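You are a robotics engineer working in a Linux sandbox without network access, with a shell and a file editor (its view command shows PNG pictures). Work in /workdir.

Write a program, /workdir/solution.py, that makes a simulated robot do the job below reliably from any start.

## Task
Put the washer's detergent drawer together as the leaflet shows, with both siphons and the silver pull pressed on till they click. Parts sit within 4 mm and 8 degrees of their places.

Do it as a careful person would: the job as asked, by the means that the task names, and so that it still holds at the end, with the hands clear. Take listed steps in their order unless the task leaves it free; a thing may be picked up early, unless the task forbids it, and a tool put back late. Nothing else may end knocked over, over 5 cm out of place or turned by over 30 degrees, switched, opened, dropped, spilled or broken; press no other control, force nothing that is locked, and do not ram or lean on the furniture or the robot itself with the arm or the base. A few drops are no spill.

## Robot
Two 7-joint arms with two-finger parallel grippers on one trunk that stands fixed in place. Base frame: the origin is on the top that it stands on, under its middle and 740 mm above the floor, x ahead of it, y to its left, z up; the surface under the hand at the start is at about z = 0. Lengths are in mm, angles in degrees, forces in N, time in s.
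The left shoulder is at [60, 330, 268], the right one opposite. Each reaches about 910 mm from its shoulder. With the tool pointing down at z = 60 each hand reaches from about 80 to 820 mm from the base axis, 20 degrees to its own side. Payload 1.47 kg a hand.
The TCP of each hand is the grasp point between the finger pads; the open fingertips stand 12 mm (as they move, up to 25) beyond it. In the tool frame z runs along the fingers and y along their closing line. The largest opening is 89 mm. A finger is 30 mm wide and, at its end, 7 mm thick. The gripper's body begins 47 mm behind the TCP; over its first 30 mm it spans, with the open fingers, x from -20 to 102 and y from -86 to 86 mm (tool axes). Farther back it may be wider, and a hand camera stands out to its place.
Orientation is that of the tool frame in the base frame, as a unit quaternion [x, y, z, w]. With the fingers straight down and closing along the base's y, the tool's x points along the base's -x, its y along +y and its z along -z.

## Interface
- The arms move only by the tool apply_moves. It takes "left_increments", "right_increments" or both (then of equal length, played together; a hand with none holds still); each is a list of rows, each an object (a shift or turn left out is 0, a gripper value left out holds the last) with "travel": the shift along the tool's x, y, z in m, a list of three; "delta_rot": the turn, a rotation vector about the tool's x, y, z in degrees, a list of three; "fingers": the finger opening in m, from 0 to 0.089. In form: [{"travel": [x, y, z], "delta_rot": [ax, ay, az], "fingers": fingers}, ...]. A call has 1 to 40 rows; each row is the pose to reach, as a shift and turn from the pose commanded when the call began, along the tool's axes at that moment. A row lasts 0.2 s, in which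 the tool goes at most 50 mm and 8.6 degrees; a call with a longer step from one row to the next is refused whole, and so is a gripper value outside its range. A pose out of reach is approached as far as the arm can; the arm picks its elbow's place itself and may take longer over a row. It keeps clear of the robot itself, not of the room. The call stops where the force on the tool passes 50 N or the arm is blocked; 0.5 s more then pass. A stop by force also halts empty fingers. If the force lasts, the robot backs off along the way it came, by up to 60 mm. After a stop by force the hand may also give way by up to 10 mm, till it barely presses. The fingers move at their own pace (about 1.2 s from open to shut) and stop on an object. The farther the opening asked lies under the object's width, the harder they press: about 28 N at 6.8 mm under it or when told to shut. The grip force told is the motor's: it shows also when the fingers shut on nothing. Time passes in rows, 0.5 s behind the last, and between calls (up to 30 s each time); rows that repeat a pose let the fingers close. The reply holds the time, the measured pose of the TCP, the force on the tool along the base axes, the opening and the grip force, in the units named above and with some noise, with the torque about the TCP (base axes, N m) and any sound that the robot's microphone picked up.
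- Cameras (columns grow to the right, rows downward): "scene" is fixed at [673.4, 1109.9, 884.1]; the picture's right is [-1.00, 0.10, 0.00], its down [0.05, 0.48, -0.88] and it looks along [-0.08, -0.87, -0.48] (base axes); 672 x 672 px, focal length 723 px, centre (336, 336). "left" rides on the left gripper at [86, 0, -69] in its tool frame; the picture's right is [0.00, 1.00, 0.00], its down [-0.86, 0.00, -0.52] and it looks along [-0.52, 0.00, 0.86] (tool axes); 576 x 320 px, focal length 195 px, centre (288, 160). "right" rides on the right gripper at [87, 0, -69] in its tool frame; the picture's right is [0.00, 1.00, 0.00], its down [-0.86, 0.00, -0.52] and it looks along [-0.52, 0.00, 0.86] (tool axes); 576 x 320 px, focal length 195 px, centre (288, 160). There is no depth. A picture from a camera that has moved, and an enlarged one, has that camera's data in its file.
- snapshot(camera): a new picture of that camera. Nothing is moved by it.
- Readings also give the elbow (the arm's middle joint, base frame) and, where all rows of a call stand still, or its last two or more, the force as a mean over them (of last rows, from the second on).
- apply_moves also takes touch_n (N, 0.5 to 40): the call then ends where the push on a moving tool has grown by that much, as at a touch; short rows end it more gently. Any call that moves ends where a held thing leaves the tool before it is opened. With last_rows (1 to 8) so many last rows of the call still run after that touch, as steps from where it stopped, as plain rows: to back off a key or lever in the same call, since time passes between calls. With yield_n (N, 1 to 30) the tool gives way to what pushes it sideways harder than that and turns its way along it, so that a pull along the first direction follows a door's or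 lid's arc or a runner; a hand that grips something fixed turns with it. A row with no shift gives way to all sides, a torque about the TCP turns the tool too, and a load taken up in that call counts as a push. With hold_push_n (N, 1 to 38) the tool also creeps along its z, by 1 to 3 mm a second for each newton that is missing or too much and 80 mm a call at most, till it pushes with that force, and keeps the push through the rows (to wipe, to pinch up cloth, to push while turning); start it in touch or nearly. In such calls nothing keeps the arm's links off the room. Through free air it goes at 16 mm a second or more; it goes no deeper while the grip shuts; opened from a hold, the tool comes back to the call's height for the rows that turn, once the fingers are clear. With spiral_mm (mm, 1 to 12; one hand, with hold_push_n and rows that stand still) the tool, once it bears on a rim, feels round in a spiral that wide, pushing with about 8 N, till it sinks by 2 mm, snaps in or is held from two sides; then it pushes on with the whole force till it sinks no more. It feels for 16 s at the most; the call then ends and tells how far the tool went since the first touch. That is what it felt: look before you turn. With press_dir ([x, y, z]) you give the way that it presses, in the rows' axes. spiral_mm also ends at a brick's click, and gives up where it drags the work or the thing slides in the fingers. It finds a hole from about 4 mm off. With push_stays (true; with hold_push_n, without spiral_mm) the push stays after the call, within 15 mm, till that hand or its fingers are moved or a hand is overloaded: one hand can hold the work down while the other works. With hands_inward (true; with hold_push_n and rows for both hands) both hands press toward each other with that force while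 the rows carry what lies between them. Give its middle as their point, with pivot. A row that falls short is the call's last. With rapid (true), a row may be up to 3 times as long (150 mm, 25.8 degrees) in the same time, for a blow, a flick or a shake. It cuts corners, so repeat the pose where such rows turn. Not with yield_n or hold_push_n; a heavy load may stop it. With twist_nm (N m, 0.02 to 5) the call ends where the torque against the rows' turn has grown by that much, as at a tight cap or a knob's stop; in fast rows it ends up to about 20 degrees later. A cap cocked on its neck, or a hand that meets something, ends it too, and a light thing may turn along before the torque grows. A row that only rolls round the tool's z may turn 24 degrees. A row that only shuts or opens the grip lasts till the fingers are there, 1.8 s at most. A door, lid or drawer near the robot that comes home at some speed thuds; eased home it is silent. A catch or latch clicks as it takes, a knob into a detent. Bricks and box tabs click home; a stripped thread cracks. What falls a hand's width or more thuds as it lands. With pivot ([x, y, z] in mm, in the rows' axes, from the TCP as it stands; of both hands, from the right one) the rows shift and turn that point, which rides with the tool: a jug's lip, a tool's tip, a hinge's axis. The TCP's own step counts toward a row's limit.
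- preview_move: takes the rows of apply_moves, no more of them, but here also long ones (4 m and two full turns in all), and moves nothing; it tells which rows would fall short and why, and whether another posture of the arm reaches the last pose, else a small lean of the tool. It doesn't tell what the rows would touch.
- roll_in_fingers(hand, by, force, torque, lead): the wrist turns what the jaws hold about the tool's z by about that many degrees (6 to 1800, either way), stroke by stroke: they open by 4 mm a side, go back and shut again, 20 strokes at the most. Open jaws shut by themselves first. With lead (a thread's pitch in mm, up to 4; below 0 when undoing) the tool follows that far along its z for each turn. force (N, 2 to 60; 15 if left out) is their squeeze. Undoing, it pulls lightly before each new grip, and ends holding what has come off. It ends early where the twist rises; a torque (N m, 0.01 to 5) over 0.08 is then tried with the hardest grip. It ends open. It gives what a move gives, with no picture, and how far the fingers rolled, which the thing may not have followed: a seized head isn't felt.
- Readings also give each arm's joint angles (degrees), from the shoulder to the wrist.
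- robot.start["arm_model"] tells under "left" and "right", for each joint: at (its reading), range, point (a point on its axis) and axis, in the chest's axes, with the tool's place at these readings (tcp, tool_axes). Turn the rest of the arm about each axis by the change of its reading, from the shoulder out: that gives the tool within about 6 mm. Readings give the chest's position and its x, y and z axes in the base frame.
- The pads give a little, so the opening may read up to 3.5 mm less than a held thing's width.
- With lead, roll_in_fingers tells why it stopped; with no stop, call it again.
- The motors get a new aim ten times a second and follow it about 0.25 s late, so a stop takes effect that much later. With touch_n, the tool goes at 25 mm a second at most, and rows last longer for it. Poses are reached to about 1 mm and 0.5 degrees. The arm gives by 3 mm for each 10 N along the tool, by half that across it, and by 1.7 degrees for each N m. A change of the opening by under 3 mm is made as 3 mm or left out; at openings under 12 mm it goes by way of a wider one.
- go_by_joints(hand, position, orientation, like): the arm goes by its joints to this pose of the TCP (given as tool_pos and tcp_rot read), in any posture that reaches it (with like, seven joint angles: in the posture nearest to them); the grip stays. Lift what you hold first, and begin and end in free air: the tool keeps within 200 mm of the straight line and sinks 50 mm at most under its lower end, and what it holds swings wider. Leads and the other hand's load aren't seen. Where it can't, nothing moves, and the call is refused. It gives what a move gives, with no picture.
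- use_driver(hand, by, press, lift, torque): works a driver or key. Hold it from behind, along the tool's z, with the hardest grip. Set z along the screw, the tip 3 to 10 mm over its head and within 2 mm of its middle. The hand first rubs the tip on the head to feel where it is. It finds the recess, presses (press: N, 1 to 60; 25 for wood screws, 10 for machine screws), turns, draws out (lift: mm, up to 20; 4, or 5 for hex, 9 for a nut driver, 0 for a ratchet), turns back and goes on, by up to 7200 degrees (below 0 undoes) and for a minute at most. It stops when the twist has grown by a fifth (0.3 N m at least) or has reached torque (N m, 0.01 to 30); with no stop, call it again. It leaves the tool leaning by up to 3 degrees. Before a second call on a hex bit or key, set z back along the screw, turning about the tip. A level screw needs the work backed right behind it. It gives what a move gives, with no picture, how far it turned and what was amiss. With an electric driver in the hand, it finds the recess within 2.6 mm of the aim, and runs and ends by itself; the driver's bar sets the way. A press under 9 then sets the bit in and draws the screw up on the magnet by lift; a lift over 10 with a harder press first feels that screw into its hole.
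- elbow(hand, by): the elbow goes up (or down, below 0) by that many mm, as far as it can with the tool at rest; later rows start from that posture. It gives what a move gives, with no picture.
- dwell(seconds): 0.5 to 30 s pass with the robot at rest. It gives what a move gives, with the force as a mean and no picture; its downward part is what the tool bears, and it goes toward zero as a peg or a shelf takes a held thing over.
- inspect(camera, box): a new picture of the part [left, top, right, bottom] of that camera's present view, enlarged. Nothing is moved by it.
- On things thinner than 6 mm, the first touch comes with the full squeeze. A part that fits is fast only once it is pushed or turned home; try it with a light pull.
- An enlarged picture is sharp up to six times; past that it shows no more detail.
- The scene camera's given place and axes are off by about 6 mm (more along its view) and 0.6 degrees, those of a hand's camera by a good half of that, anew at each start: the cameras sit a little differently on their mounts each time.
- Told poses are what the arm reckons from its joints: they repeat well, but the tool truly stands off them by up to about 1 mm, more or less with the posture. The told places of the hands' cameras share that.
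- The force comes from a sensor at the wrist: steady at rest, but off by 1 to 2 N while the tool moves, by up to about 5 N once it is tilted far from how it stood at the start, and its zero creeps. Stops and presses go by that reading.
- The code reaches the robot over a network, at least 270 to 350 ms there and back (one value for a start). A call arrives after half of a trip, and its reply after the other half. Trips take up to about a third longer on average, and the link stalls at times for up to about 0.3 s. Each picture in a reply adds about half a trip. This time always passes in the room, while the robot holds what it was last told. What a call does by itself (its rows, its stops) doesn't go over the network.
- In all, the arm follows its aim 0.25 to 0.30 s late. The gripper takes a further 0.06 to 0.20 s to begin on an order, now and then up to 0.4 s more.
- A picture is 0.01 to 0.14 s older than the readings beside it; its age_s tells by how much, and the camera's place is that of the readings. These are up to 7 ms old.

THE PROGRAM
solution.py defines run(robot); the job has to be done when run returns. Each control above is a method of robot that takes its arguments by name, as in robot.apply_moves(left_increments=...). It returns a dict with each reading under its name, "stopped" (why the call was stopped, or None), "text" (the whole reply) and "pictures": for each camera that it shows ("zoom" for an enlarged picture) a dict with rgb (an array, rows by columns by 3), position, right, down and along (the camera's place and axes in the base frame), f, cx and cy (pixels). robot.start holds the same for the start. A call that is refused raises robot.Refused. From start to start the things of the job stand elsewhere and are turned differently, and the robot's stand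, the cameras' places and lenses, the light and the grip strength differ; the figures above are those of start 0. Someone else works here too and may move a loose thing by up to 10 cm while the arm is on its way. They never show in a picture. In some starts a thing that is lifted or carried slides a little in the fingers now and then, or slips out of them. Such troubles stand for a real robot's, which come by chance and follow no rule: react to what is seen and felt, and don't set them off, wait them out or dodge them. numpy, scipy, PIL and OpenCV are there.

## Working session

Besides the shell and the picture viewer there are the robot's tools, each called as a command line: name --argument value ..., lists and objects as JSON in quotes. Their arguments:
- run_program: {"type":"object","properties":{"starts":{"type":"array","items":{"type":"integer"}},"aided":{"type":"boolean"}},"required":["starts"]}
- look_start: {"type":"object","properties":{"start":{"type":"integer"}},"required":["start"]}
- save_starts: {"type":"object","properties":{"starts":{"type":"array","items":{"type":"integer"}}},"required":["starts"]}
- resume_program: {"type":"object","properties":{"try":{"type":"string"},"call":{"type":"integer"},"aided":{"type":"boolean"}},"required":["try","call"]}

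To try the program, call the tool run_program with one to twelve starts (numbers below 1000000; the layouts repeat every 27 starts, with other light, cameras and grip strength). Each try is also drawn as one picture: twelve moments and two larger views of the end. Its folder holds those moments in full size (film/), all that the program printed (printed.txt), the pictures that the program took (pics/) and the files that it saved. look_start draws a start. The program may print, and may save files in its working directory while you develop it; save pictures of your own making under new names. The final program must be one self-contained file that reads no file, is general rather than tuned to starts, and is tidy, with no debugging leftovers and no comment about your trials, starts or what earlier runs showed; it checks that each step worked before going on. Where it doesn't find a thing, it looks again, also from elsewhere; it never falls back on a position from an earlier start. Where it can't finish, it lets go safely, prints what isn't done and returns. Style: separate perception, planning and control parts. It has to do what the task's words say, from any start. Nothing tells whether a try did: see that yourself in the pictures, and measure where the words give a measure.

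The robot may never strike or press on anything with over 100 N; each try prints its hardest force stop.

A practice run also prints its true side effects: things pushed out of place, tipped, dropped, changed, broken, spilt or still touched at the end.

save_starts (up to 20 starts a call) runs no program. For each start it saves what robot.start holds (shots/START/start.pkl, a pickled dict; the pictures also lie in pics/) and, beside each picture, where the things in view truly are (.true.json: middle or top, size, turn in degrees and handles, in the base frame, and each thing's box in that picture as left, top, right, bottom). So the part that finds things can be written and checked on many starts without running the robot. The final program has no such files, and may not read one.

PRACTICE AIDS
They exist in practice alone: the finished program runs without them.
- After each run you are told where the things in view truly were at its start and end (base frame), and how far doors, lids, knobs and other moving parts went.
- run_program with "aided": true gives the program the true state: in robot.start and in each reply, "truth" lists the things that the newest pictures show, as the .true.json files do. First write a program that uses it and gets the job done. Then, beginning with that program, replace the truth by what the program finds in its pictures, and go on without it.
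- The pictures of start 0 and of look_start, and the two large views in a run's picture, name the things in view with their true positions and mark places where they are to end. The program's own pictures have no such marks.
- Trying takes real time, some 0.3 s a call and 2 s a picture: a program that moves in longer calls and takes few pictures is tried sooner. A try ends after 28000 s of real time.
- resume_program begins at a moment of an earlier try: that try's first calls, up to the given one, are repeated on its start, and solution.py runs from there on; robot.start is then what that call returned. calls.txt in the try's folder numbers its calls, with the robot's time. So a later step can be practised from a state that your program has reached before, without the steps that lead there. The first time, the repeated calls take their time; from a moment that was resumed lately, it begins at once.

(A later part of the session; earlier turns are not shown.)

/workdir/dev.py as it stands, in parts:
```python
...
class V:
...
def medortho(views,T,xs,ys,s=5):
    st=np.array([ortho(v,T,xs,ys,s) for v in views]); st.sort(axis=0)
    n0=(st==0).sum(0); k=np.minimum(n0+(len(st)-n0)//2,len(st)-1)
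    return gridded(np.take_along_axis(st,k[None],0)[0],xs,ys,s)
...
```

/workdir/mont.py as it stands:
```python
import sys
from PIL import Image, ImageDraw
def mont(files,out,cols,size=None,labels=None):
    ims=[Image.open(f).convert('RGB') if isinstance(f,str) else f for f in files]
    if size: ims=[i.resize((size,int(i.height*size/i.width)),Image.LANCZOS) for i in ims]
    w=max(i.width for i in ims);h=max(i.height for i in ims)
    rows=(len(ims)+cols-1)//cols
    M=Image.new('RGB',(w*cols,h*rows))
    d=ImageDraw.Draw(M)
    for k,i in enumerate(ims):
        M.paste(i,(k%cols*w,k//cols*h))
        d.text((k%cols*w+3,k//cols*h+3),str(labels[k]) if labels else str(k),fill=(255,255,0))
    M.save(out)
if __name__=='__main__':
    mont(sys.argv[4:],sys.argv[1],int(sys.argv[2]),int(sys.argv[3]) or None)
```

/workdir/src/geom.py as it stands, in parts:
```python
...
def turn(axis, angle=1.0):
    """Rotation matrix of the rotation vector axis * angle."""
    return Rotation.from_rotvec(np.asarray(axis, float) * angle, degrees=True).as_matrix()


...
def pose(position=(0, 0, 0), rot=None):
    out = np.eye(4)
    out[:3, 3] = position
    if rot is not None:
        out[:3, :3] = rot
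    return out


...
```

View /workdir/start0/pics/000_scene.png

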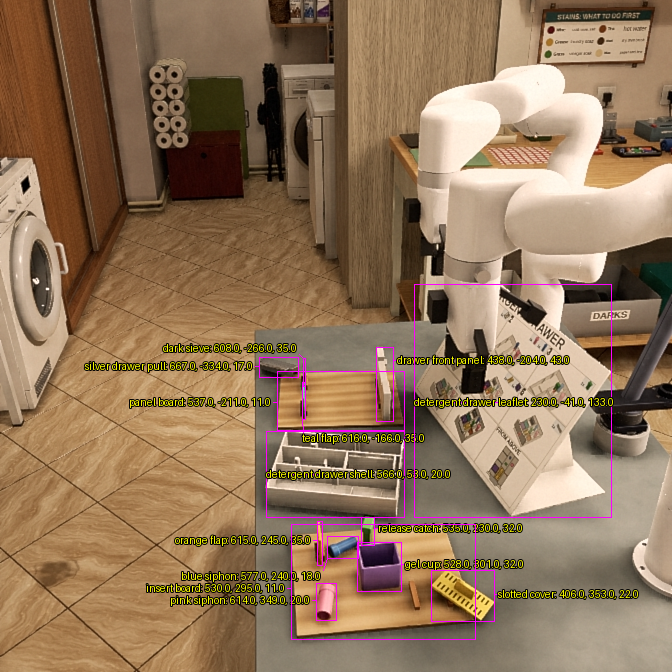

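View /workdir/pics/leaf_above.png

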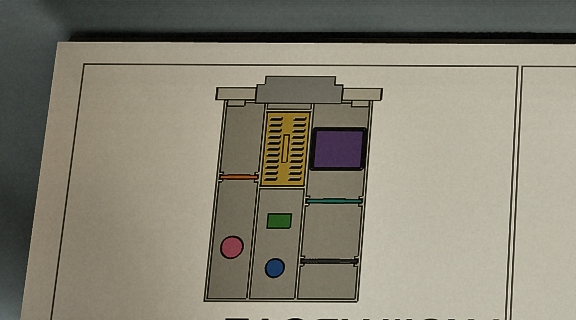

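```bash
cd /workdir && cat shots/0/pics/000_scene.true.json | head -c 1500; echo; python3 - <<'E'
import json
T={}
for s in range(27):
    d={}
    for c in ['scene','left','right']:
        for t in json.load(open(f'shots/{s}/pics/000_{c}.true.json'))['things']:
            d[t['name']]=t
    T[s]=d
names=sorted({n for d in T.values() for n in d})
print(names)
for s in range(27):
    print(s,' | '.join(f"{n.split()[0][:4]}{n.split()[-1][:3]} {int(t['centre'][0])},{int(t['centre'][1])},{int(t['centre'][2])} y{int(t['yaw'])}"+(f" t{int(t['tilt'])}" if t['tilt']>1 else '') for n in names for t in [T[s].get(n)] if t))
E
```

```text
{"time_s": 0.0, "things": [{"name": "detergent drawer shell", "centre": [566.0, 53.0, 20.0], "size": [170.0, 230.0, 40.0], "yaw": -104.0, "tilt": 0, "foot_top_z": [0.0, 40.0], "box": [266, 431, 404, 517]}, {"name": "teal flap", "centre": [616.0, -166.0, 35.0], "size": [62.0, 4.0, 53.0], "yaw": 86.0, "tilt": 0, "foot_top_z": [8.0, 61.0], "box": [302, 382, 305, 419]}, {"name": "dark sieve", "centre": [608.0, -266.0, 35.0], "size": [62.0, 4.0, 53.0], "yaw": 86.0, "tilt": 0, "foot_top_z": [8.0, 61.0], "box": [303, 358, 305, 386]}, {"name": "orange flap", "centre": [615.0, 245.0, 35.0], "size": [42.0, 4.0, 53.0], "yaw": 90.0, "tilt": 0, "foot_top_z": [8.0, 61.0], "box": [317, 521, 322, 565]}, {"name": "gel cup", "centre": [528.0, 301.0, 32.0], "size": [61.0, 50.0, 48.0], "yaw": 2.0, "tilt": 0, "foot_top_z": [8.0, 56.0], "box": [357, 542, 401, 591]}, {"name": "slotted cover", "centre": [406.0, 353.0, 22.0], "size": [49.0, 85.0, 22.0], "yaw": 49.0, "tilt": 14, "foot_top_z": [0.0, 45.0], "box": [431, 570, 494, 621]}, {"name": "release catch", "centre": [535.0, 230.0, 32.0], "size": [26.0, 16.0, 48.0], "yaw": -110.0, "tilt": 0, "foot_top_z": [8.0, 56.0],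 "box": [361, 517, 374, 545]}, {"name": "drawer front panel", "centre": [438.0, -204.0, 43.0], "size": [190.0, 22.0, 70.0], "yaw": 86.0, "tilt": 0, "foot_top_z": [8.0, 78.0], "box": [376, 347, 393, 421]}, {"name": "blue siphon", "centre": [577.0, 240.0, 18.0], "size": [21.0, 21.0, 48.0], "yaw": -152.0, "tilt": 87, "foot_top_z": [6.0, 2
['blue siphon', 'dark sieve', 'detergent drawer leaflet', 'detergent drawer shell', 'drawer front panel', 'gel cup', 'insert board', 'orange flap', 'panel board', 'pink siphon', 'release catch', 'silver drawer pull', 'slotted cover', 'teal flap']
0 bluesip 577,240,18 y-152 t87 | darksie 608,-266,35 y86 | detelea 230,-41,133 y102 | deteshe 566,53,20 y-104 | drawpan 438,-204,43 y86 | gelcup 528,301,32 y2 | inseboa 530,295,11 y90 | oranfla 615,245,35 y90 | paneboa 537,-211,11 y86 | pinksip 614,349,20 y79 t87 | relecat 535,230,32 y-110 | silvpul 667,-334,17 y139 t8 | slotcov 406,353,22 y49 t14 | tealfla 616,-166,35 y86
1 bluesip 671,273,14 y-55 t75 | darksie 607,-299,35 y92 | detelea 212,45,133 y85 | deteshe 542,7,20 y86 | drawpan 432,-255,43 y92 | gelcup 481,216,32 y-180 | inseboa 530,245,11 y90 | oranfla 615,195,35 y90 | paneboa 531,-252,11 y92 | pinksip 562,166,20 y-49 t87 | relecat 657,159,32 y-53 | silvpul 507,-195,19 y-147 | slotcov 455,295,27 y90 | tealfla 604,-199,35 y92
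2 bluesip 537,279,18 y-112 t87 | darksie 605,-270,35 y90 | detelea 218,25,133 y92 | deteshe 547,29,20 y109 | drawpan 530,-221,43 y91 | gelcup 445,245,32 y90 | inseboa 530,295,11 y90 | oranfla 615,245,35 y90 | paneboa 530,-220,11 y90 | pinksip 519,212,19 y-169 t86 | relecat 699,355,7 y-77 t87 | silvpul 676,-265,16 y-95 t90 | slotcov 415,353,24 y-43 t17 | tealfla 605,-170,35 y90
3 bluesip 556,296,18 y-99 t87 | darksie 605,-270,35 y90 | detelea 209,-71,133 y92 | deteshe 520,23,20 y78 | drawpan 487,-194,43 y92 | gelcup 435,231,32 y94 | inseboa 516,287,11 y94 | oranfla 605,243,35 y94 | paneboa 530,-220,11 y90 | pinksip 513,307,20 y114 t87 | relecat 632,250,32 y108 | silvpul 557,-239,19 y97 | slotcov 438,332,27 y94 | tealfla 605,-170,35 y90
4 bluesip 698,484,10 y-159 t87 | darksie 605,-170,35 y90 | detelea 218,50,133 y98 | deteshe 561,140,20 y101 | drawpan 451,-179,43 y75 | gelcup 445,345,32 y90 | inseboa 530,395,11 y90 | oranfla 615,345,35 y90 | paneboa 530,-120,11 y90 | pinksip 512,427,20 y169 t87 | relecat 583,409,32 y90 | silvpul 534,-193,19 y111 | slotcov 530,350,19 y-96 | tealfla 605,-70,35 y90
5 bluesip 662,204,16 y-79 t81 | darksie 612,-348,35 y93 | detelea 210,-3,133 y84 | deteshe 559,-57,20 y-85 | drawpan 435,-308,43 y93 | gelcup 445,145,32 y90 | inseboa 530,195,11 y90 | oranfla 615,145,35 y90 | paneboa 534,-303,11 y93 | pinksip 691,166,12 y9 t87 | relecat 572,120,32 y-93 | silvpul 510,-281,19 y-22 | slotcov 575,216,19 y-91 | tealfla 606,-248,35 y93
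6 bluesip 549,198,18 y-142 t87 | darksie 596,-365,35 y90 | detelea 216,51,133 y89 | deteshe 555,-35,20 y91 | drawpan 396,-438,35 y154 | gelcup 445,145,32 y90 | inseboa 530,195,11 y90 | oranfla 615,145,35 y90 | paneboa 521,-315,11 y90 | pinksip 589,250,20 y69 t87 | relecat 639,167,32 y-93 | silvpul 674,-338,16 y-95 t90 | slotcov 418,245,25 y-11 t17 | tealfla 596,-265,35 y90
7 bluesip 566,240,18 y31 t87 | darksie 614,-309,35 y93 | detelea 212,-26,133 y91 | deteshe 521,-24,20 y96 | drawpan 438,-267,43 y93 | gelcup 446,172,32 y-136 | inseboa 521,239,11 y89 | oranfla 605,188,35 y89 | paneboa 537,-263,11 y93 | pinksip 520,232,20 y-98 t87 | relecat 643,263,32 y-5 | silvpul 488,-263,19 y97 | slotcov 447,290,27 y89 | tealfla 610,-209,35 y93
8 bluesip 620,350,18 y-1 t87 | darksie 600,-266,35 y89 | detelea 199,35,133 y92 | deteshe 530,22,20 y91 | drawpan 456,-229,43 y-94 | gelcup 445,245,32 y90 | inseboa 530,295,11 y90 | oranfla 615,245,35 y90 | paneboa 526,-215,11 y89 | pinksip 528,318,20 y-155 t87 | relecat 696,309,7 y-60 t87 | silvpul 545,-314,19 y115 | slotcov 677,195,16 y6 t11 | tealfla 602,-166,35 y89
9 bluesip 612,215,18 y-149 t87 | darksie 605,-370,35 y90 | detelea 201,-40,133 y78 | deteshe 568,-64,20 y164 | drawpan 388,-434,35 y134 | gelcup 445,145,32 y90 | inseboa 530,195,11 y90 | oranfla 615,145,35 y90 | paneboa 530,-320,11 y90 | pinksip 577,148,20 y61 t87 | relecat 690,323,7 y126 t87 | silvpul 544,-288,19 y-91 | slotcov 437,240,27 y18 t13 | tealfla 605,-270,35 y90
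10 bluesip 554,307,18 y-15 t87 | darksie 625,-267,35 y96 | detelea 220,-77,133 y93 | deteshe 542,44,20 y101 | drawpan 447,-236,43 y96 | gelcup 470,208,32 y-166 | inseboa 530,295,11 y90 | oranfla 615,245,35 y90 | paneboa 545,-225,11 y96 | pinksip 606,317,20 y-149 t87 | relecat 686,304,7 y93 t87 | silvpul 525,-295,19 y-55 | slotcov 417,339,25 y119 t17 | tealfla 614,-168,35 y96
11 bluesip 498,174,18 y41 t87 | darksie 627,-367,35 y94 | detelea 219,23,133 y82 | deteshe 519,-75,20 y88 | drawpan 450,-329,43 y94 | gelcup 514,116,32 y0 | inseboa 530,195,11 y90 | oranfla 615,145,35 y90 | paneboa 549,-323,11 y94 | pinksip 450,172,20 y-52 t87 | relecat 560,201,32 y-11 | silvpul 521,-241,19 y114 | slotcov 473,240,27 y-84 | tealfla 621,-268,35 y94
12 bluesip 574,266,18 y-19 t87 | darksie 618,-249,35 y92 | detelea 215,-20,133 y95 | deteshe 526,29,20 y101 | drawpan 426,-208,43 y-86 | gelcup 477,222,32 y-32 | inseboa 527,284,11 y88 | oranfla 609,230,35 y88 | paneboa 541,-202,11 y92 | pinksip 622,317,20 y-15 t87 | relecat 643,246,32 y-31 | silvpul 538,-230,19 y167 | slotcov 456,305,25 y86 t16 | tealfla 614,-149,35 y92
13 bluesip 608,300,18 y129 t87 | darksie 626,-308,35 y99 | detelea 235,-108,133 y85 | deteshe 498,-35,20 y90 | drawpan 542,-372,43 y-52 | gelcup 449,219,32 y144 | inseboa 530,245,11 y90 | oranfla 615,195,35 y90 | paneboa 544,-271,11 y99 | pinksip 580,233,20 y-43 t87 | relecat 545,108,7 y30 t87 | silvpul 504,-212,19 y100 | slotcov 455,295,27 y90 | tealfla 610,-209,35 y99
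14 bluesip 650,234,15 y-97 t75 | darksie 626,-218,35 y93 | detelea 230,2,133 y73 | deteshe 537,95,20 y89 | drawpan 563,-114,43 y-70 | gelcup 445,295,32 y90 | inseboa 530,345,11 y90 | oranfla 615,295,35 y90 | paneboa 548,-172,11 y93 | pinksip 561,269,20 y-56 t87 | relecat 502,302,32 y139 | silvpul 565,-267,19 y44 | slotcov 415,388,24 y-118 t17 | tealfla 620,-118,35 y93
15 bluesip 659,146,17 y-50 t110 | darksie 625,-353,35 y90 | detelea 224,-16,133 y76 | deteshe 534,-72,20 y81 | drawpan 452,-302,43 y90 | gelcup 446,122,32 y67 | oranfla 614,142,35 y91 | paneboa 550,-303,11 y90 | pinksip 634,225,20 y-18 t87 | relecat 513,149,32 y-100 | silvpul 537,-407,19 y-88 | slotcov 453,240,27 y91 | tealfla 626,-253,35 y90
16 bluesip 557,246,18 y-150 t87 | darksie 561,-313,35 y83 | detelea 185,-36,133 y94 | deteshe 529,21,20 y-102 | drawpan 451,-338,43 y24 | gelcup 395,195,32 y90 | inseboa 480,245,11 y90 | oranfla 565,195,35 y90 | paneboa 493,-254,11 y83 | pinksip 492,270,20 y-138 t87 | relecat 649,257,7 y-126 t87 | silvpul 523,-205,19 y-124 | slotcov 405,295,27 y90 | tealfla 574,-214,35 y83
17 bluesip 597,266,18 y73 t87 | darksie 555,-270,35 y90 | detelea 173,-46,133 y92 | deteshe 512,27,20 y94 | drawpan 423,-261,43 y88 | gelcup 455,216,32 y62 | inseboa 481,291,11 y90 | oranfla 566,241,35 y90 | paneboa 480,-220,11 y90 | pinksip 612,354,18 y-89 t81 | relecat 541,314,32 y-77 | silvpul 637,-227,10 y72 t55 | slotcov 491,319,19 y-4 | tealfla 555,-170,35 y90
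18 bluesip 654,192,17 y80 t84 | darksie 605,-359,35 y90 | detelea 218,-17,133 y81 | deteshe 532,-78,20 y96 | drawpan 431,-308,43 y90 | gelcup 453,117,32 y-87 | inseboa 530,195,11 y90 | oranfla 615,145,35 y90 | paneboa 530,-309,11 y90 | pinksip 572,176,20 y169 t87 | relecat 545,256,32 y68 | silvpul 651,-317,19 y73 | slotcov 447,226,27 y-114 | tealfla 606,-259,35 y90
19 bluesip 516,391,18 y32 t87 | darksie 601,-165,35 y90 | detelea 205,40,133 y85 | deteshe 569,144,20 y78 | drawpan 428,-114,43 y90 | gelcup 441,335,32 y122 | inseboa 514,397,11 y88 | oranfla 596,344,35 y88 | paneboa 527,-115,11 y90 | pinksip 557,331,20 y117 t87 | relecat 610,426,32 y-125 | silvpul 682,-56,16 y-102 t90 | slotcov 432,437,27 y60 | tealfla 602,-65,35 y90
20 bluesip 797,-187,18 y-152 t87 | darksie 239,-326,35 y6 | detelea 495,102,133 y-19 | deteshe 536,-267,20 y92 | drawpan 269,-148,43 y6 | gelcup 734,-135,32 y1 | inseboa 786,-218,11 y1 | oranfla 738,-305,35 y1 | paneboa 280,-246,11 y6 | pinksip 728,-265,20 y43 t87 | relecat 698,-338,32 y-107 | silvpul 165,-248,18 y52 t9 | slotcov 828,-127,26 y108 t12 | tealfla 338,-315,35 y6
21 bluesip 437,274,18 y33 t87 | darksie 621,-269,35 y91 | detelea 222,76,133 y93 | deteshe 538,36,20 y73 | drawpan 511,-300,43 y58 | gelcup 453,205,32 y-175 | inseboa 530,295,11 y90 | oranfla 615,245,35 y90 | paneboa 545,-220,11 y91 | pinksip 508,342,20 y-102 t87 | relecat 691,211,7 y-117 t87 | silvpul 660,-179,19 y-93 | slotcov 408,348,22 y170 t17 | tealfla 618,-169,35 y91
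22 bluesip 516,244,18 y73 t87 | darksie 621,-265,35 y89 | detelea 217,23,133 y100 | deteshe 535,20,20 y98 | drawpan 448,-213,43 y89 | gelcup 449,242,32 y89 | inseboa 534,290,11 y89 | oranfla 618,239,35 y89 | pinksip 462,303,20 y-122 t87 | relecat 614,309,32 y-1 | silvpul 554,-300,19 y-35 | slotcov 573,227,19 y5 | tealfla 622,-165,35 y89
23 bluesip 538,119,18 y-93 t87 | darksie 603,-369,35 y89 | detelea 213,-15,133 y80 | deteshe 515,-84,20 y89 | drawpan 429,-317,43 y89 | gelcup 428,134,32 y89 | inseboa 515,182,11 y89 | oranfla 598,130,35 y89 | paneboa 528,-318,11 y89 | pinksip 490,119,20 y155 t87 | relecat 564,192,32 y70 | silvpul 671,-335,17 y142 t9 | slotcov 441,234,27 y89 | tealfla 604,-269,35 y89
24 bluesip 564,212,18 y72 t87 | darksie 621,-366,35 y92 | detelea 203,-21,133 y77 | deteshe 540,-59,20 y89 | drawpan 666,-259,43 y-94 | gelcup 443,139,32 y90 | inseboa 528,190,11 y90 | oranfla 613,140,35 y90 | paneboa 545,-319,11 y92 | pinksip 642,237,20 y-60 t87 | relecat 657,155,32 y-90 | silvpul 540,-445,10 y3 t55 | slotcov 452,239,27 y90 | tealfla 618,-266,35 y92
25 bluesip 559,316,18 y-29 t87 | darksie 605,-270,35 y90 | detelea 207,-40,133 y76 | deteshe 559,24,20 y0 | drawpan 431,-220,43 y90 | gelcup 456,266,32 y-64 | inseboa 530,295,11 y90 | oranfla 615,245,35 y90 | paneboa 530,-220,11 y90 | pinksip 668,204,17 y-71 t103 | relecat 565,249,32 y-30 | silvpul 648,-299,19 y99 | slotcov 455,345,27 y90 | tealfla 605,-170,35 y90
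26 bluesip 670,202,14 y75 t75 | darksie 612,-256,35 y88 | detelea 222,-6,133 y106 | deteshe 568,41,20 y-75 | drawpan 476,-203,43 y73 | gelcup 486,228,32 y23 | inseboa 533,287,11 y90 | oranfla 618,237,35 y90 | pinksip 652,294,20 y37 t87 | relecat 582,270,32 y167 | silvpul 657,-280,19 y104 | slotcov 493,344,26 y-134 t9 | tealfla 615,-156,35 y88
```

```bash
cd /workdir && ls runs/009_start1 | head -150 | tr '\n' ' '; python3 mont.py pics/m.png 2 0 runs/009_start1/vleft00.png runs/009_start1/vleft02.png runs/009_start1/vright00.png runs/009_start1/vright02.png runs/008_start1/s00_0.png runs/008_start1/s07_0.png
```

```text
bluesiphon_0.pkl bluesiphon_0.png bluesiphon_1.pkl bluesiphon_1.png bluesiphon_2.pkl bluesiphon_2.png bluesiphon_3.pkl bluesiphon_3.png bluesiphon_4.pkl bluesiphon_4.png bluesiphon_5.pkl bluesiphon_5.png bluesiphon_6.pkl bluesiphon_6.png bluesiphon_7.pkl bluesiphon_7.png bluesiphon_8.pkl bluesiphon_8.png calls.txt darksieve_0.pkl darksieve_0.png darksieve_1.pkl darksieve_1.png darksieve_2.pkl darksieve_2.png darksieve_3.pkl darksieve_3.png darksieve_4.pkl darksieve_4.png darksieve_5.pkl darksieve_5.png darksieve_6.pkl darksieve_6.png darksieve_7.pkl darksieve_7.png darksieve_8.pkl darksieve_8.png drawerfrontpanel_0.pkl drawerfrontpanel_0.png drawerfrontpanel_1.pkl drawerfrontpanel_1.png drawerfrontpanel_2.pkl drawerfrontpanel_2.png drawerfrontpanel_3.pkl drawerfrontpanel_3.png drawerfrontpanel_4.pkl drawerfrontpanel_4.png drawerfrontpanel_5.pkl drawerfrontpanel_5.png drawerfrontpanel_6.pkl drawerfrontpanel_6.png drawerfrontpanel_7.pkl drawerfrontpanel_7.png drawerfrontpanel_8.pkl drawerfrontpanel_8.png film film.png gelcup_0.pkl gelcup_0.png gelcup_1.pkl gelcup_1.png gelcup_2.pkl gelcup_2.png gelcup_3.pkl gelcup_3.png gelcup_4.pkl gelcup_4.png gelcup_5.pkl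 gelcup_5.png gelcup_6.pkl gelcup_6.png gelcup_7.pkl gelcup_7.png gelcup_8.pkl gelcup_8.png orangeflap_0.pkl orangeflap_0.png orangeflap_1.pkl orangeflap_1.png orangeflap_2.pkl orangeflap_2.png orangeflap_3.pkl orangeflap_3.png orangeflap_4.pkl orangeflap_4.png orangeflap_5.pkl orangeflap_5.png orangeflap_6.pkl orangeflap_6.png orangeflap_7.pkl orangeflap_7.png orangeflap_8.pkl orangeflap_8.png pics pinksiphon_0.pkl pinksiphon_0.png pinksiphon_1.pkl pinksiphon_1.png pinksiphon_2.pkl pinksiphon_2.png pinksiphon_3.pkl pinksiphon_3.png pinksiphon_4.pkl pinksiphon_4.png pinksiphon_5.pkl pinksiphon_5.png pinksiphon_6.pkl pinksiphon_6.png pinksiphon_7.pkl pinksiphon_7.png pinksiphon_8.pkl pinksiphon_8.png printed.txt releasecatch_0.pkl releasecatch_0.png releasecatch_1.pkl releasecatch_1.png releasecatch_2.pkl releasecatch_2.png releasecatch_3.pkl releasecatch_3.png releasecatch_4.pkl releasecatch_4.png releasecatch_5.pkl releasecatch_5.png releasecatch_6.pkl releasecatch_6.png releasecatch_7.pkl releasecatch_7.png releasecatch_8.pkl releasecatch_8.png shellleft_0.pkl shellleft_0.png shellleft_1.pkl shellleft_1.png shellleft_2.pkl shellleft_2.png shellleft_3.pkl shellleft_3.png shellleft_4.pkl shellleft_4.png shellleft_5.pkl shellleft_5.png shellleft_6.pkl shellleft_6.png shellleft_7.pkl shellleft_7.png shellleft_8.pkl shellleft_8.png shellright_0.pkl 
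```

View /workdir/pics/m.png

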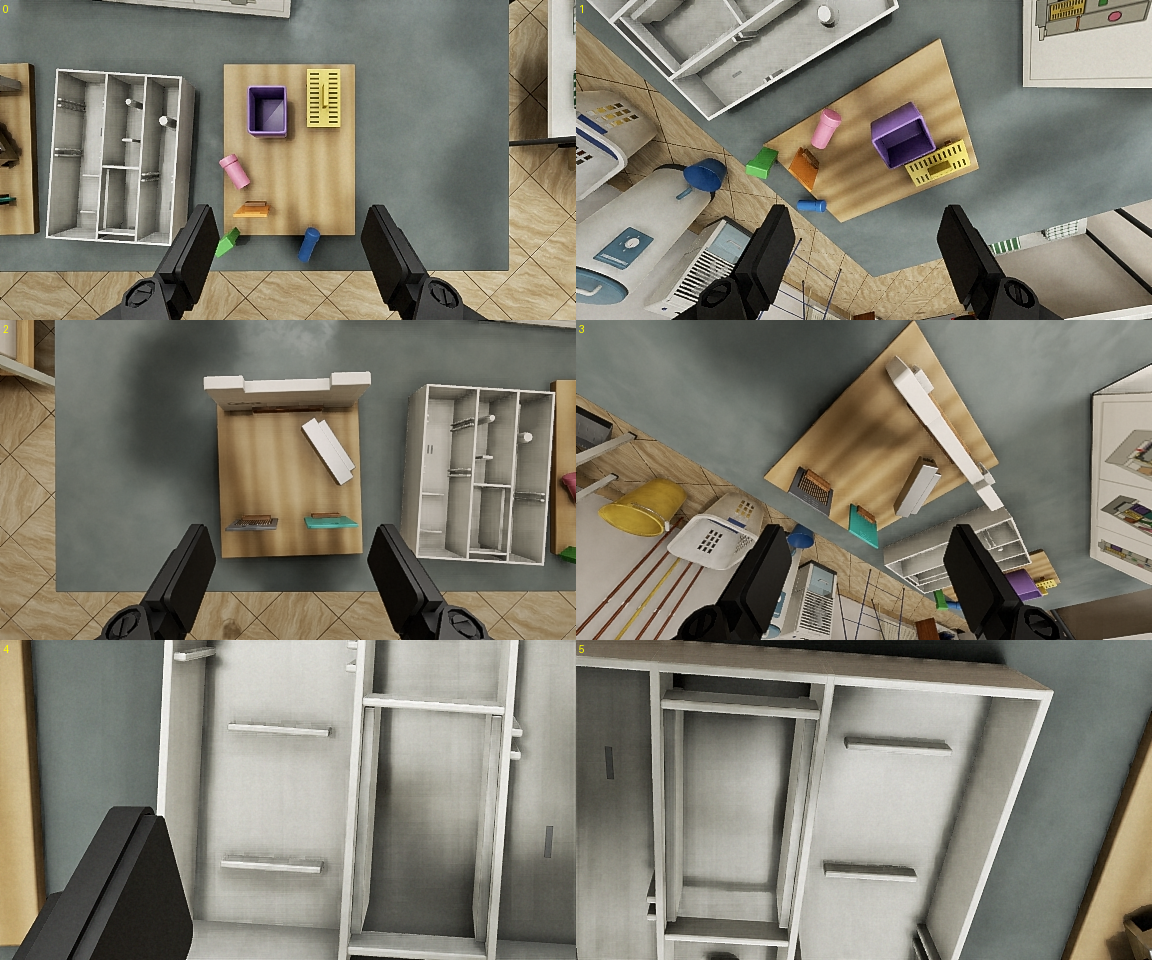

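```bash
cd /workdir && df -h . | tail -1; du -sh runs/*; ls runs/009_start1/pics | head -5; cat runs/009_start1/pics/$(ls runs/009_start1/pics | grep json | sed -n 8p); echo; ls runs/009_start1 | grep '^v' | tr '\n' ' '; cat > t6.py <<'E'
exec(open('dev.py').read())
C=pickle.load(open('cal9.pkl','rb'))
ims=[]
for s,h,c,yaw in ((1,'left',(530,245),90),(2,'left',(530,295),90),(1,'right',(531,-252),92),(2,'right',(530,-220),90)):
    vs=[V(f,C[s,h]) for f in sorted(glob.glob(f'runs/009_start{s}/*.pkl')) if (f'/v{h}' in f)]
    T=pose((*c,8),turn(Z,yaw))
    ims.append(medortho(vs,T,(-120,120),(-140,140),2.5))
mont(ims,'pics/m.png',2)
E
python3 t6.py
```

```text
/dev/vda        252G  1.9G   80G   3% /
1.4M	runs/002_start1
6.3M	runs/004_start1
6.8M	runs/005_start1
11M	runs/006_start1
17M	runs/007_start1
66M	runs/008_start1
135M	runs/009_start1
132M	runs/009_start2
42M	runs/010_start1
5.6M	runs/011_start1
000_left.json
000_left.png
000_right.json
000_right.png
000_scene.json
{"position": [548.8, 244.8, 300.9], "right": [0.0047, 1.0, -0.0018], "down": [1.0, -0.0047, 0.005], "along": [0.005, -0.0018, -1.0], "f": 1172.4, "cx": 660.0, "cy": -299.0, "age_s": 0.021}
vleft00.pkl vleft00.png vleft01.pkl vleft01.png vleft02.pkl vleft02.png vleft03.pkl vleft03.png vleft04.pkl vleft04.png vleft05.pkl vleft05.png vleft06.pkl vleft06.png vleft07.pkl vleft07.png vleft08.pkl vleft08.png vright00.pkl vright00.png vright01.pkl vright01.png vright02.pkl vright02.png vright03.pkl vright03.png vright04.pkl vright04.png vright05.pkl vright05.png vright06.pkl vright06.png vright07.pkl vright07.png vright08.pkl vright08.png 
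```

View /workdir/pics/m.png

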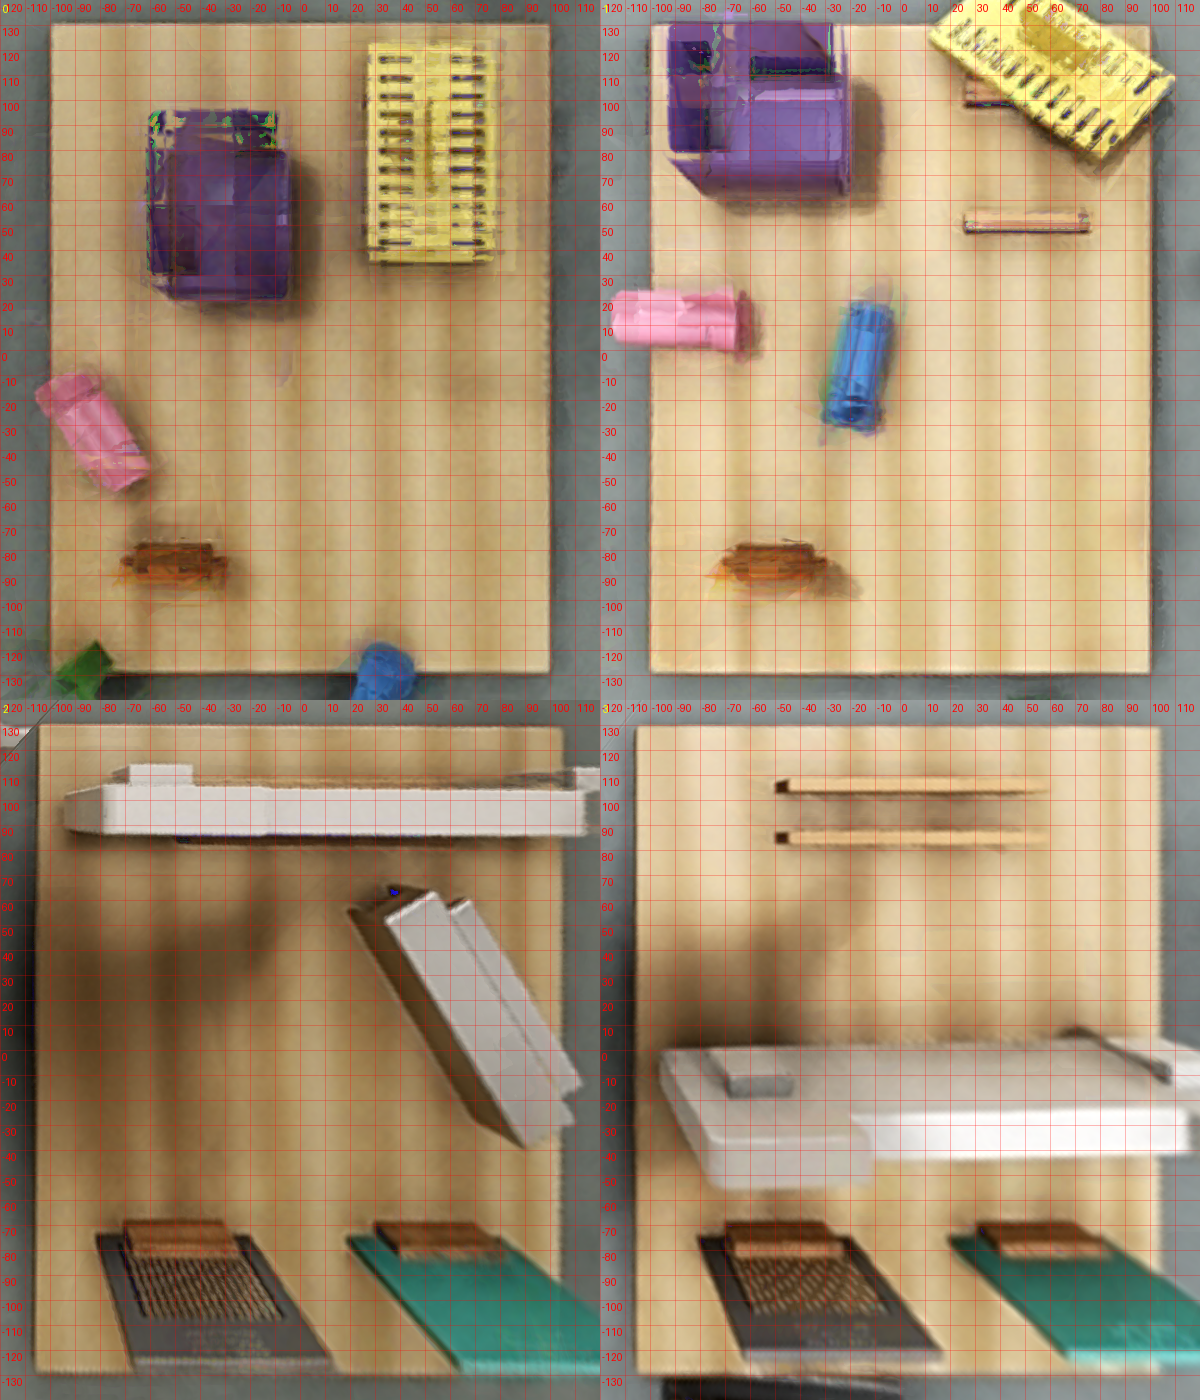

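```bash
cd /workdir && python3 mont.py pics/m.png 3 448 shots/1/pics/000_scene.png shots/3/pics/000_scene.png shots/20/pics/000_scene.png shots/7/pics/000_scene.png shots/12/pics/000_scene.png shots/16/pics/000_scene.png; ls runs/00[4-7]*/pics | grep png | tr '\n' ' '
```

```text
000_left.png 000_right.png 000_scene.png 001_scene.png 000_left.png 000_right.png 000_scene.png 006_left.png 000_left.png 000_right.png 000_scene.png 006_left.png 007_zoom.png 008_zoom.png 009_zoom.png 000_left.png 000_right.png 000_scene.png 006_left.png 008_zoom.png 009_zoom.png 010_zoom.png 013_zoom.png 014_zoom.png 015_zoom.png 018_zoom.png 019_zoom.png 020_zoom.png 
```

View /workdir/pics/m.png

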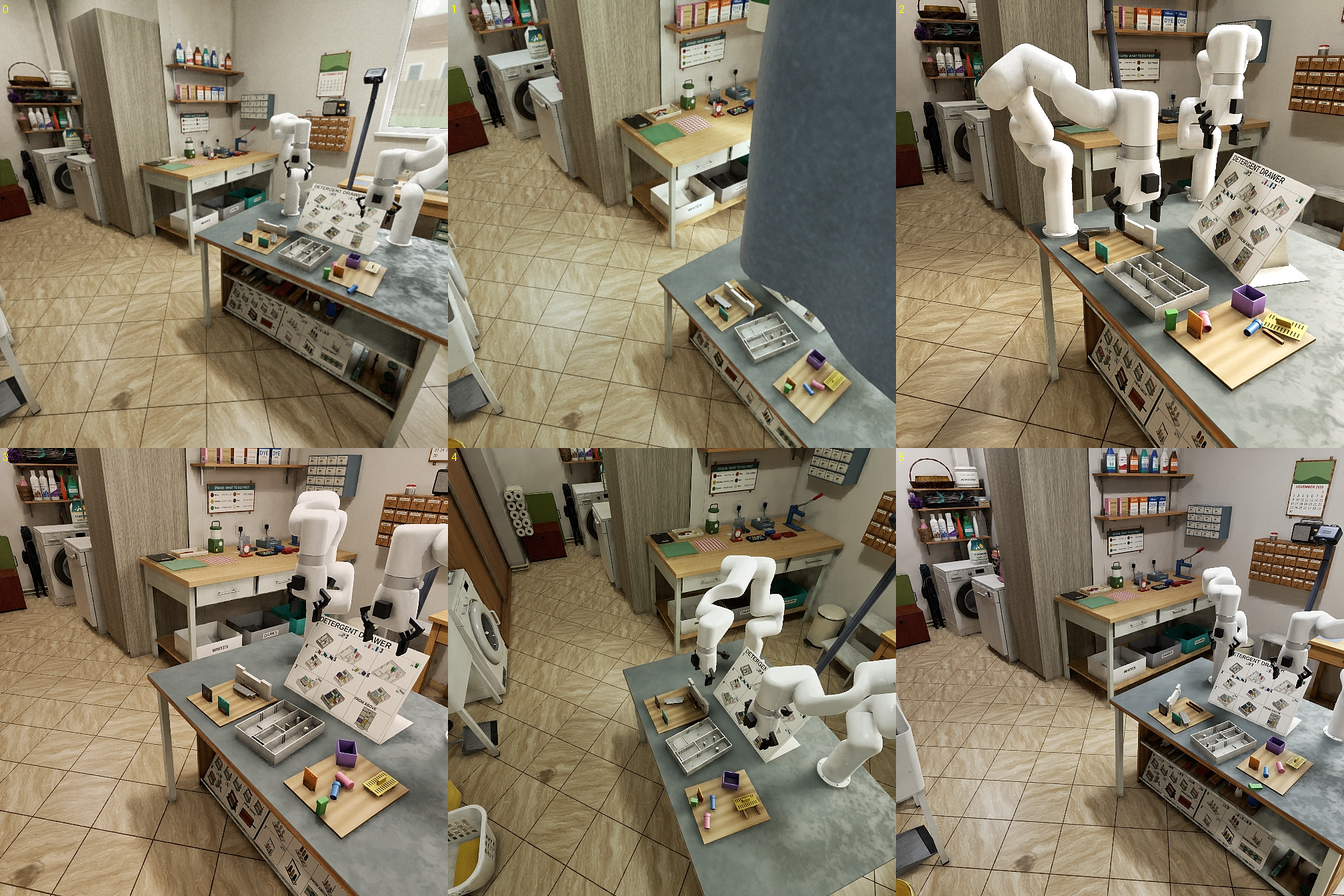

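```bash
cd /workdir && python3 - <<'E'
import pickle
T,cal,dv,p=pickle.load(open('cal8b.pkl','rb'))
print({k:round(v,2) for k,v in p.items()})
s=pickle.load(open('shots/0/start.pkl','rb'))
print(s.keys()); print(s['arm_model']['left']); print(s['pictures']['left'].keys())
E
cat runs/011_start1/calls.txt | head -5; cat solution.py | tail -22
```

```text
{'y1': np.float64(70.1), 'y2': np.float64(2.09), 'y3': np.float64(-24.95), 'gap_': np.float64(5.28), 'gt': np.float64(2.95), 'gd': np.float64(3.88), 'gh': np.float64(37.85), 'c1': np.float64(-102.85), 'c2': np.float64(-13.18), 'ch': np.float64(39.84), 'r1': np.float64(-85.19), 'r2': np.float64(-30.59), 'rt': np.float64(2.72), 'rh': np.float64(11.9), 'rl': np.float64(19.72), 'lw': np.float64(3.97), 'lz': np.float64(32.88), 'lz0': np.float64(26.54), 'bx': np.float64(10.04), 'by': np.float64(77.97), 'br': np.float64(4.92), 'bh': np.float64(35.67), 'bb': np.float64(4.98), 'px': np.float64(60.06), 'py': np.float64(54.97), 'pr': np.float64(6.96), 'ph': np.float64(35.62), 'bfr': np.float64(8.46), 'pfr': np.float64(10.46), 'fh': np.float64(8.17), 'tx': np.float64(10.0), 'ty': np.float64(25.0), 'tw_': np.float64(6.91), 'tt': np.float64(2.0), 'th': np.float64(32.04), 'w1': np.float64(-16.46), 'w2': np.float64(36.52)}
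dict_keys(['stopped', 'text', 'time', 'left_tool_pos', 'left_tcp_rot', 'left_wrist_force', 'left_wrist_torque', 'left_width', 'left_gripper_force', 'left_joint angles', 'left_elbow', 'right_tool_pos', 'right_tcp_rot', 'right_wrist_force', 'right_wrist_torque', 'right_width', 'right_gripper_force', 'right_joint angles', 'right_elbow', 'chest position', 'chest axes', 'pictures', 'arm_model'])
{'at': [35.98, -25.39, -15.67, 122.04, -6.74, 82.56, -157.37], 'range': [[-175.0, 175.0], [-116.0, 118.0], [-175.0, 175.0], [-3.0, 181.0], [-175.0, 175.0], [-95.0, 178.0], [-175.0, 175.0]], 'point': [[60.0, 330.0, 0.0], [60.0, 330.0, 0.0], [-41.7, 403.8, 264.7], [3.6, 388.5, 286.4], [329.8, 262.3, 318.4], [329.8, 262.3, 318.4], [399.9, 233.1, 221.4]], 'axis': [[0.0, 0.0, -1.0], [0.5876, 0.8092, 0.0], [0.3469, -0.2519, -0.9034], [0.3682, 0.9225, -0.1158], [-0.9152, 0.3816, 0.1294], [0.3849, 0.923, 0.0005], [-0.0003, -0.0004, 1.0]], 'slides': [False, False, False, False, False, False, False], 'tcp': [400.0, 233.1, 71.6], 'tool_axes': [[-1.0, 0.0001, -0.0003], [0.0001, 1.0, 0.0004], [0.0003, 0.0004, -1.0]]}
dict_keys(['position', 'right', 'down', 'along', 'f', 'cx', 'cy', 'age_s', 'rgb'])
1 2.4 s go_by_joints
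2 3.5 s apply_moves
3 4.9 s dwell
4 6.0 s apply_moves
5 7.4 s dwell
    return c-R@CAM_T,R
def zoom_at(b,h,P,half,name):
    p,R=b.pose(h)
    Rc=R@CAM_R
    c=dict(position=p+R@CAM_T,right=Rc[:,0],down=Rc[:,1],along=Rc[:,2],f=195.4,cx=288,cy=160)
    u=proj(c,P); d=(np.array(P)-c['position'])@c['along']; hh=max(26.7,half*195.4/d)
    return b.zoom(h,[u[0]-hh*1.8,u[1]-hh,u[0]+hh*1.8,u[1]+hh],name)
def run(robot):
    b=B(robot); h='left'
    np.set_printoptions(precision=2,suppress=True)
    def rel(t,rv=(0,0,0),n=1,hold=0,**kw):
        p0,R0=b.pose(h); t0=b.last['time']
        rows=[dict(travel=list(np.array(t,float)*k/n/1000),delta_rot=list(np.array(rv,float)*k/n)) for k in range(1,n+1)]
        r=b.upd(robot.apply_moves(left_increments=rows+rows[-1:]*hold,**kw))
        p,R=b.pose(h)
        r2=b.upd(robot.dwell(seconds=0.6)); p2,R2=b.pose(h)
        print(t,rv,'->',R0.T@(p-p0),'then',R0.T@(p2-p0),Rot.from_matrix(R0.T@R2).as_rotvec(degrees=True),r2[h+'_wrist_force'])
    r=b.joints(h,[560,100,150],DOWN); print(b.pose(h)[0])
    for k in range(3): rel((0,0,0))
    for t in ((.3,0,0),(.3,0,0),(.3,0,0),(-.3,0,0),(-.3,0,0),(-.3,0,0),(0,.5,0),(0,-.5,0),(0,1,0),(0,-1,0),(0,0,1),(0,0,-1)): rel(t)
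    rel((0,0,0),(0,0,.3)); rel((0,0,0),(0,0,-.3));rel((0,0,0),(0,.3,0)); rel((0,0,0),(0,-.3,0))
    rel((0,0,20),n=2);rel((0,0,10),n=10,touch_n=3);rel((0,0,10),n=10,touch_n=3);rel((0,0,-40),n=2)
```

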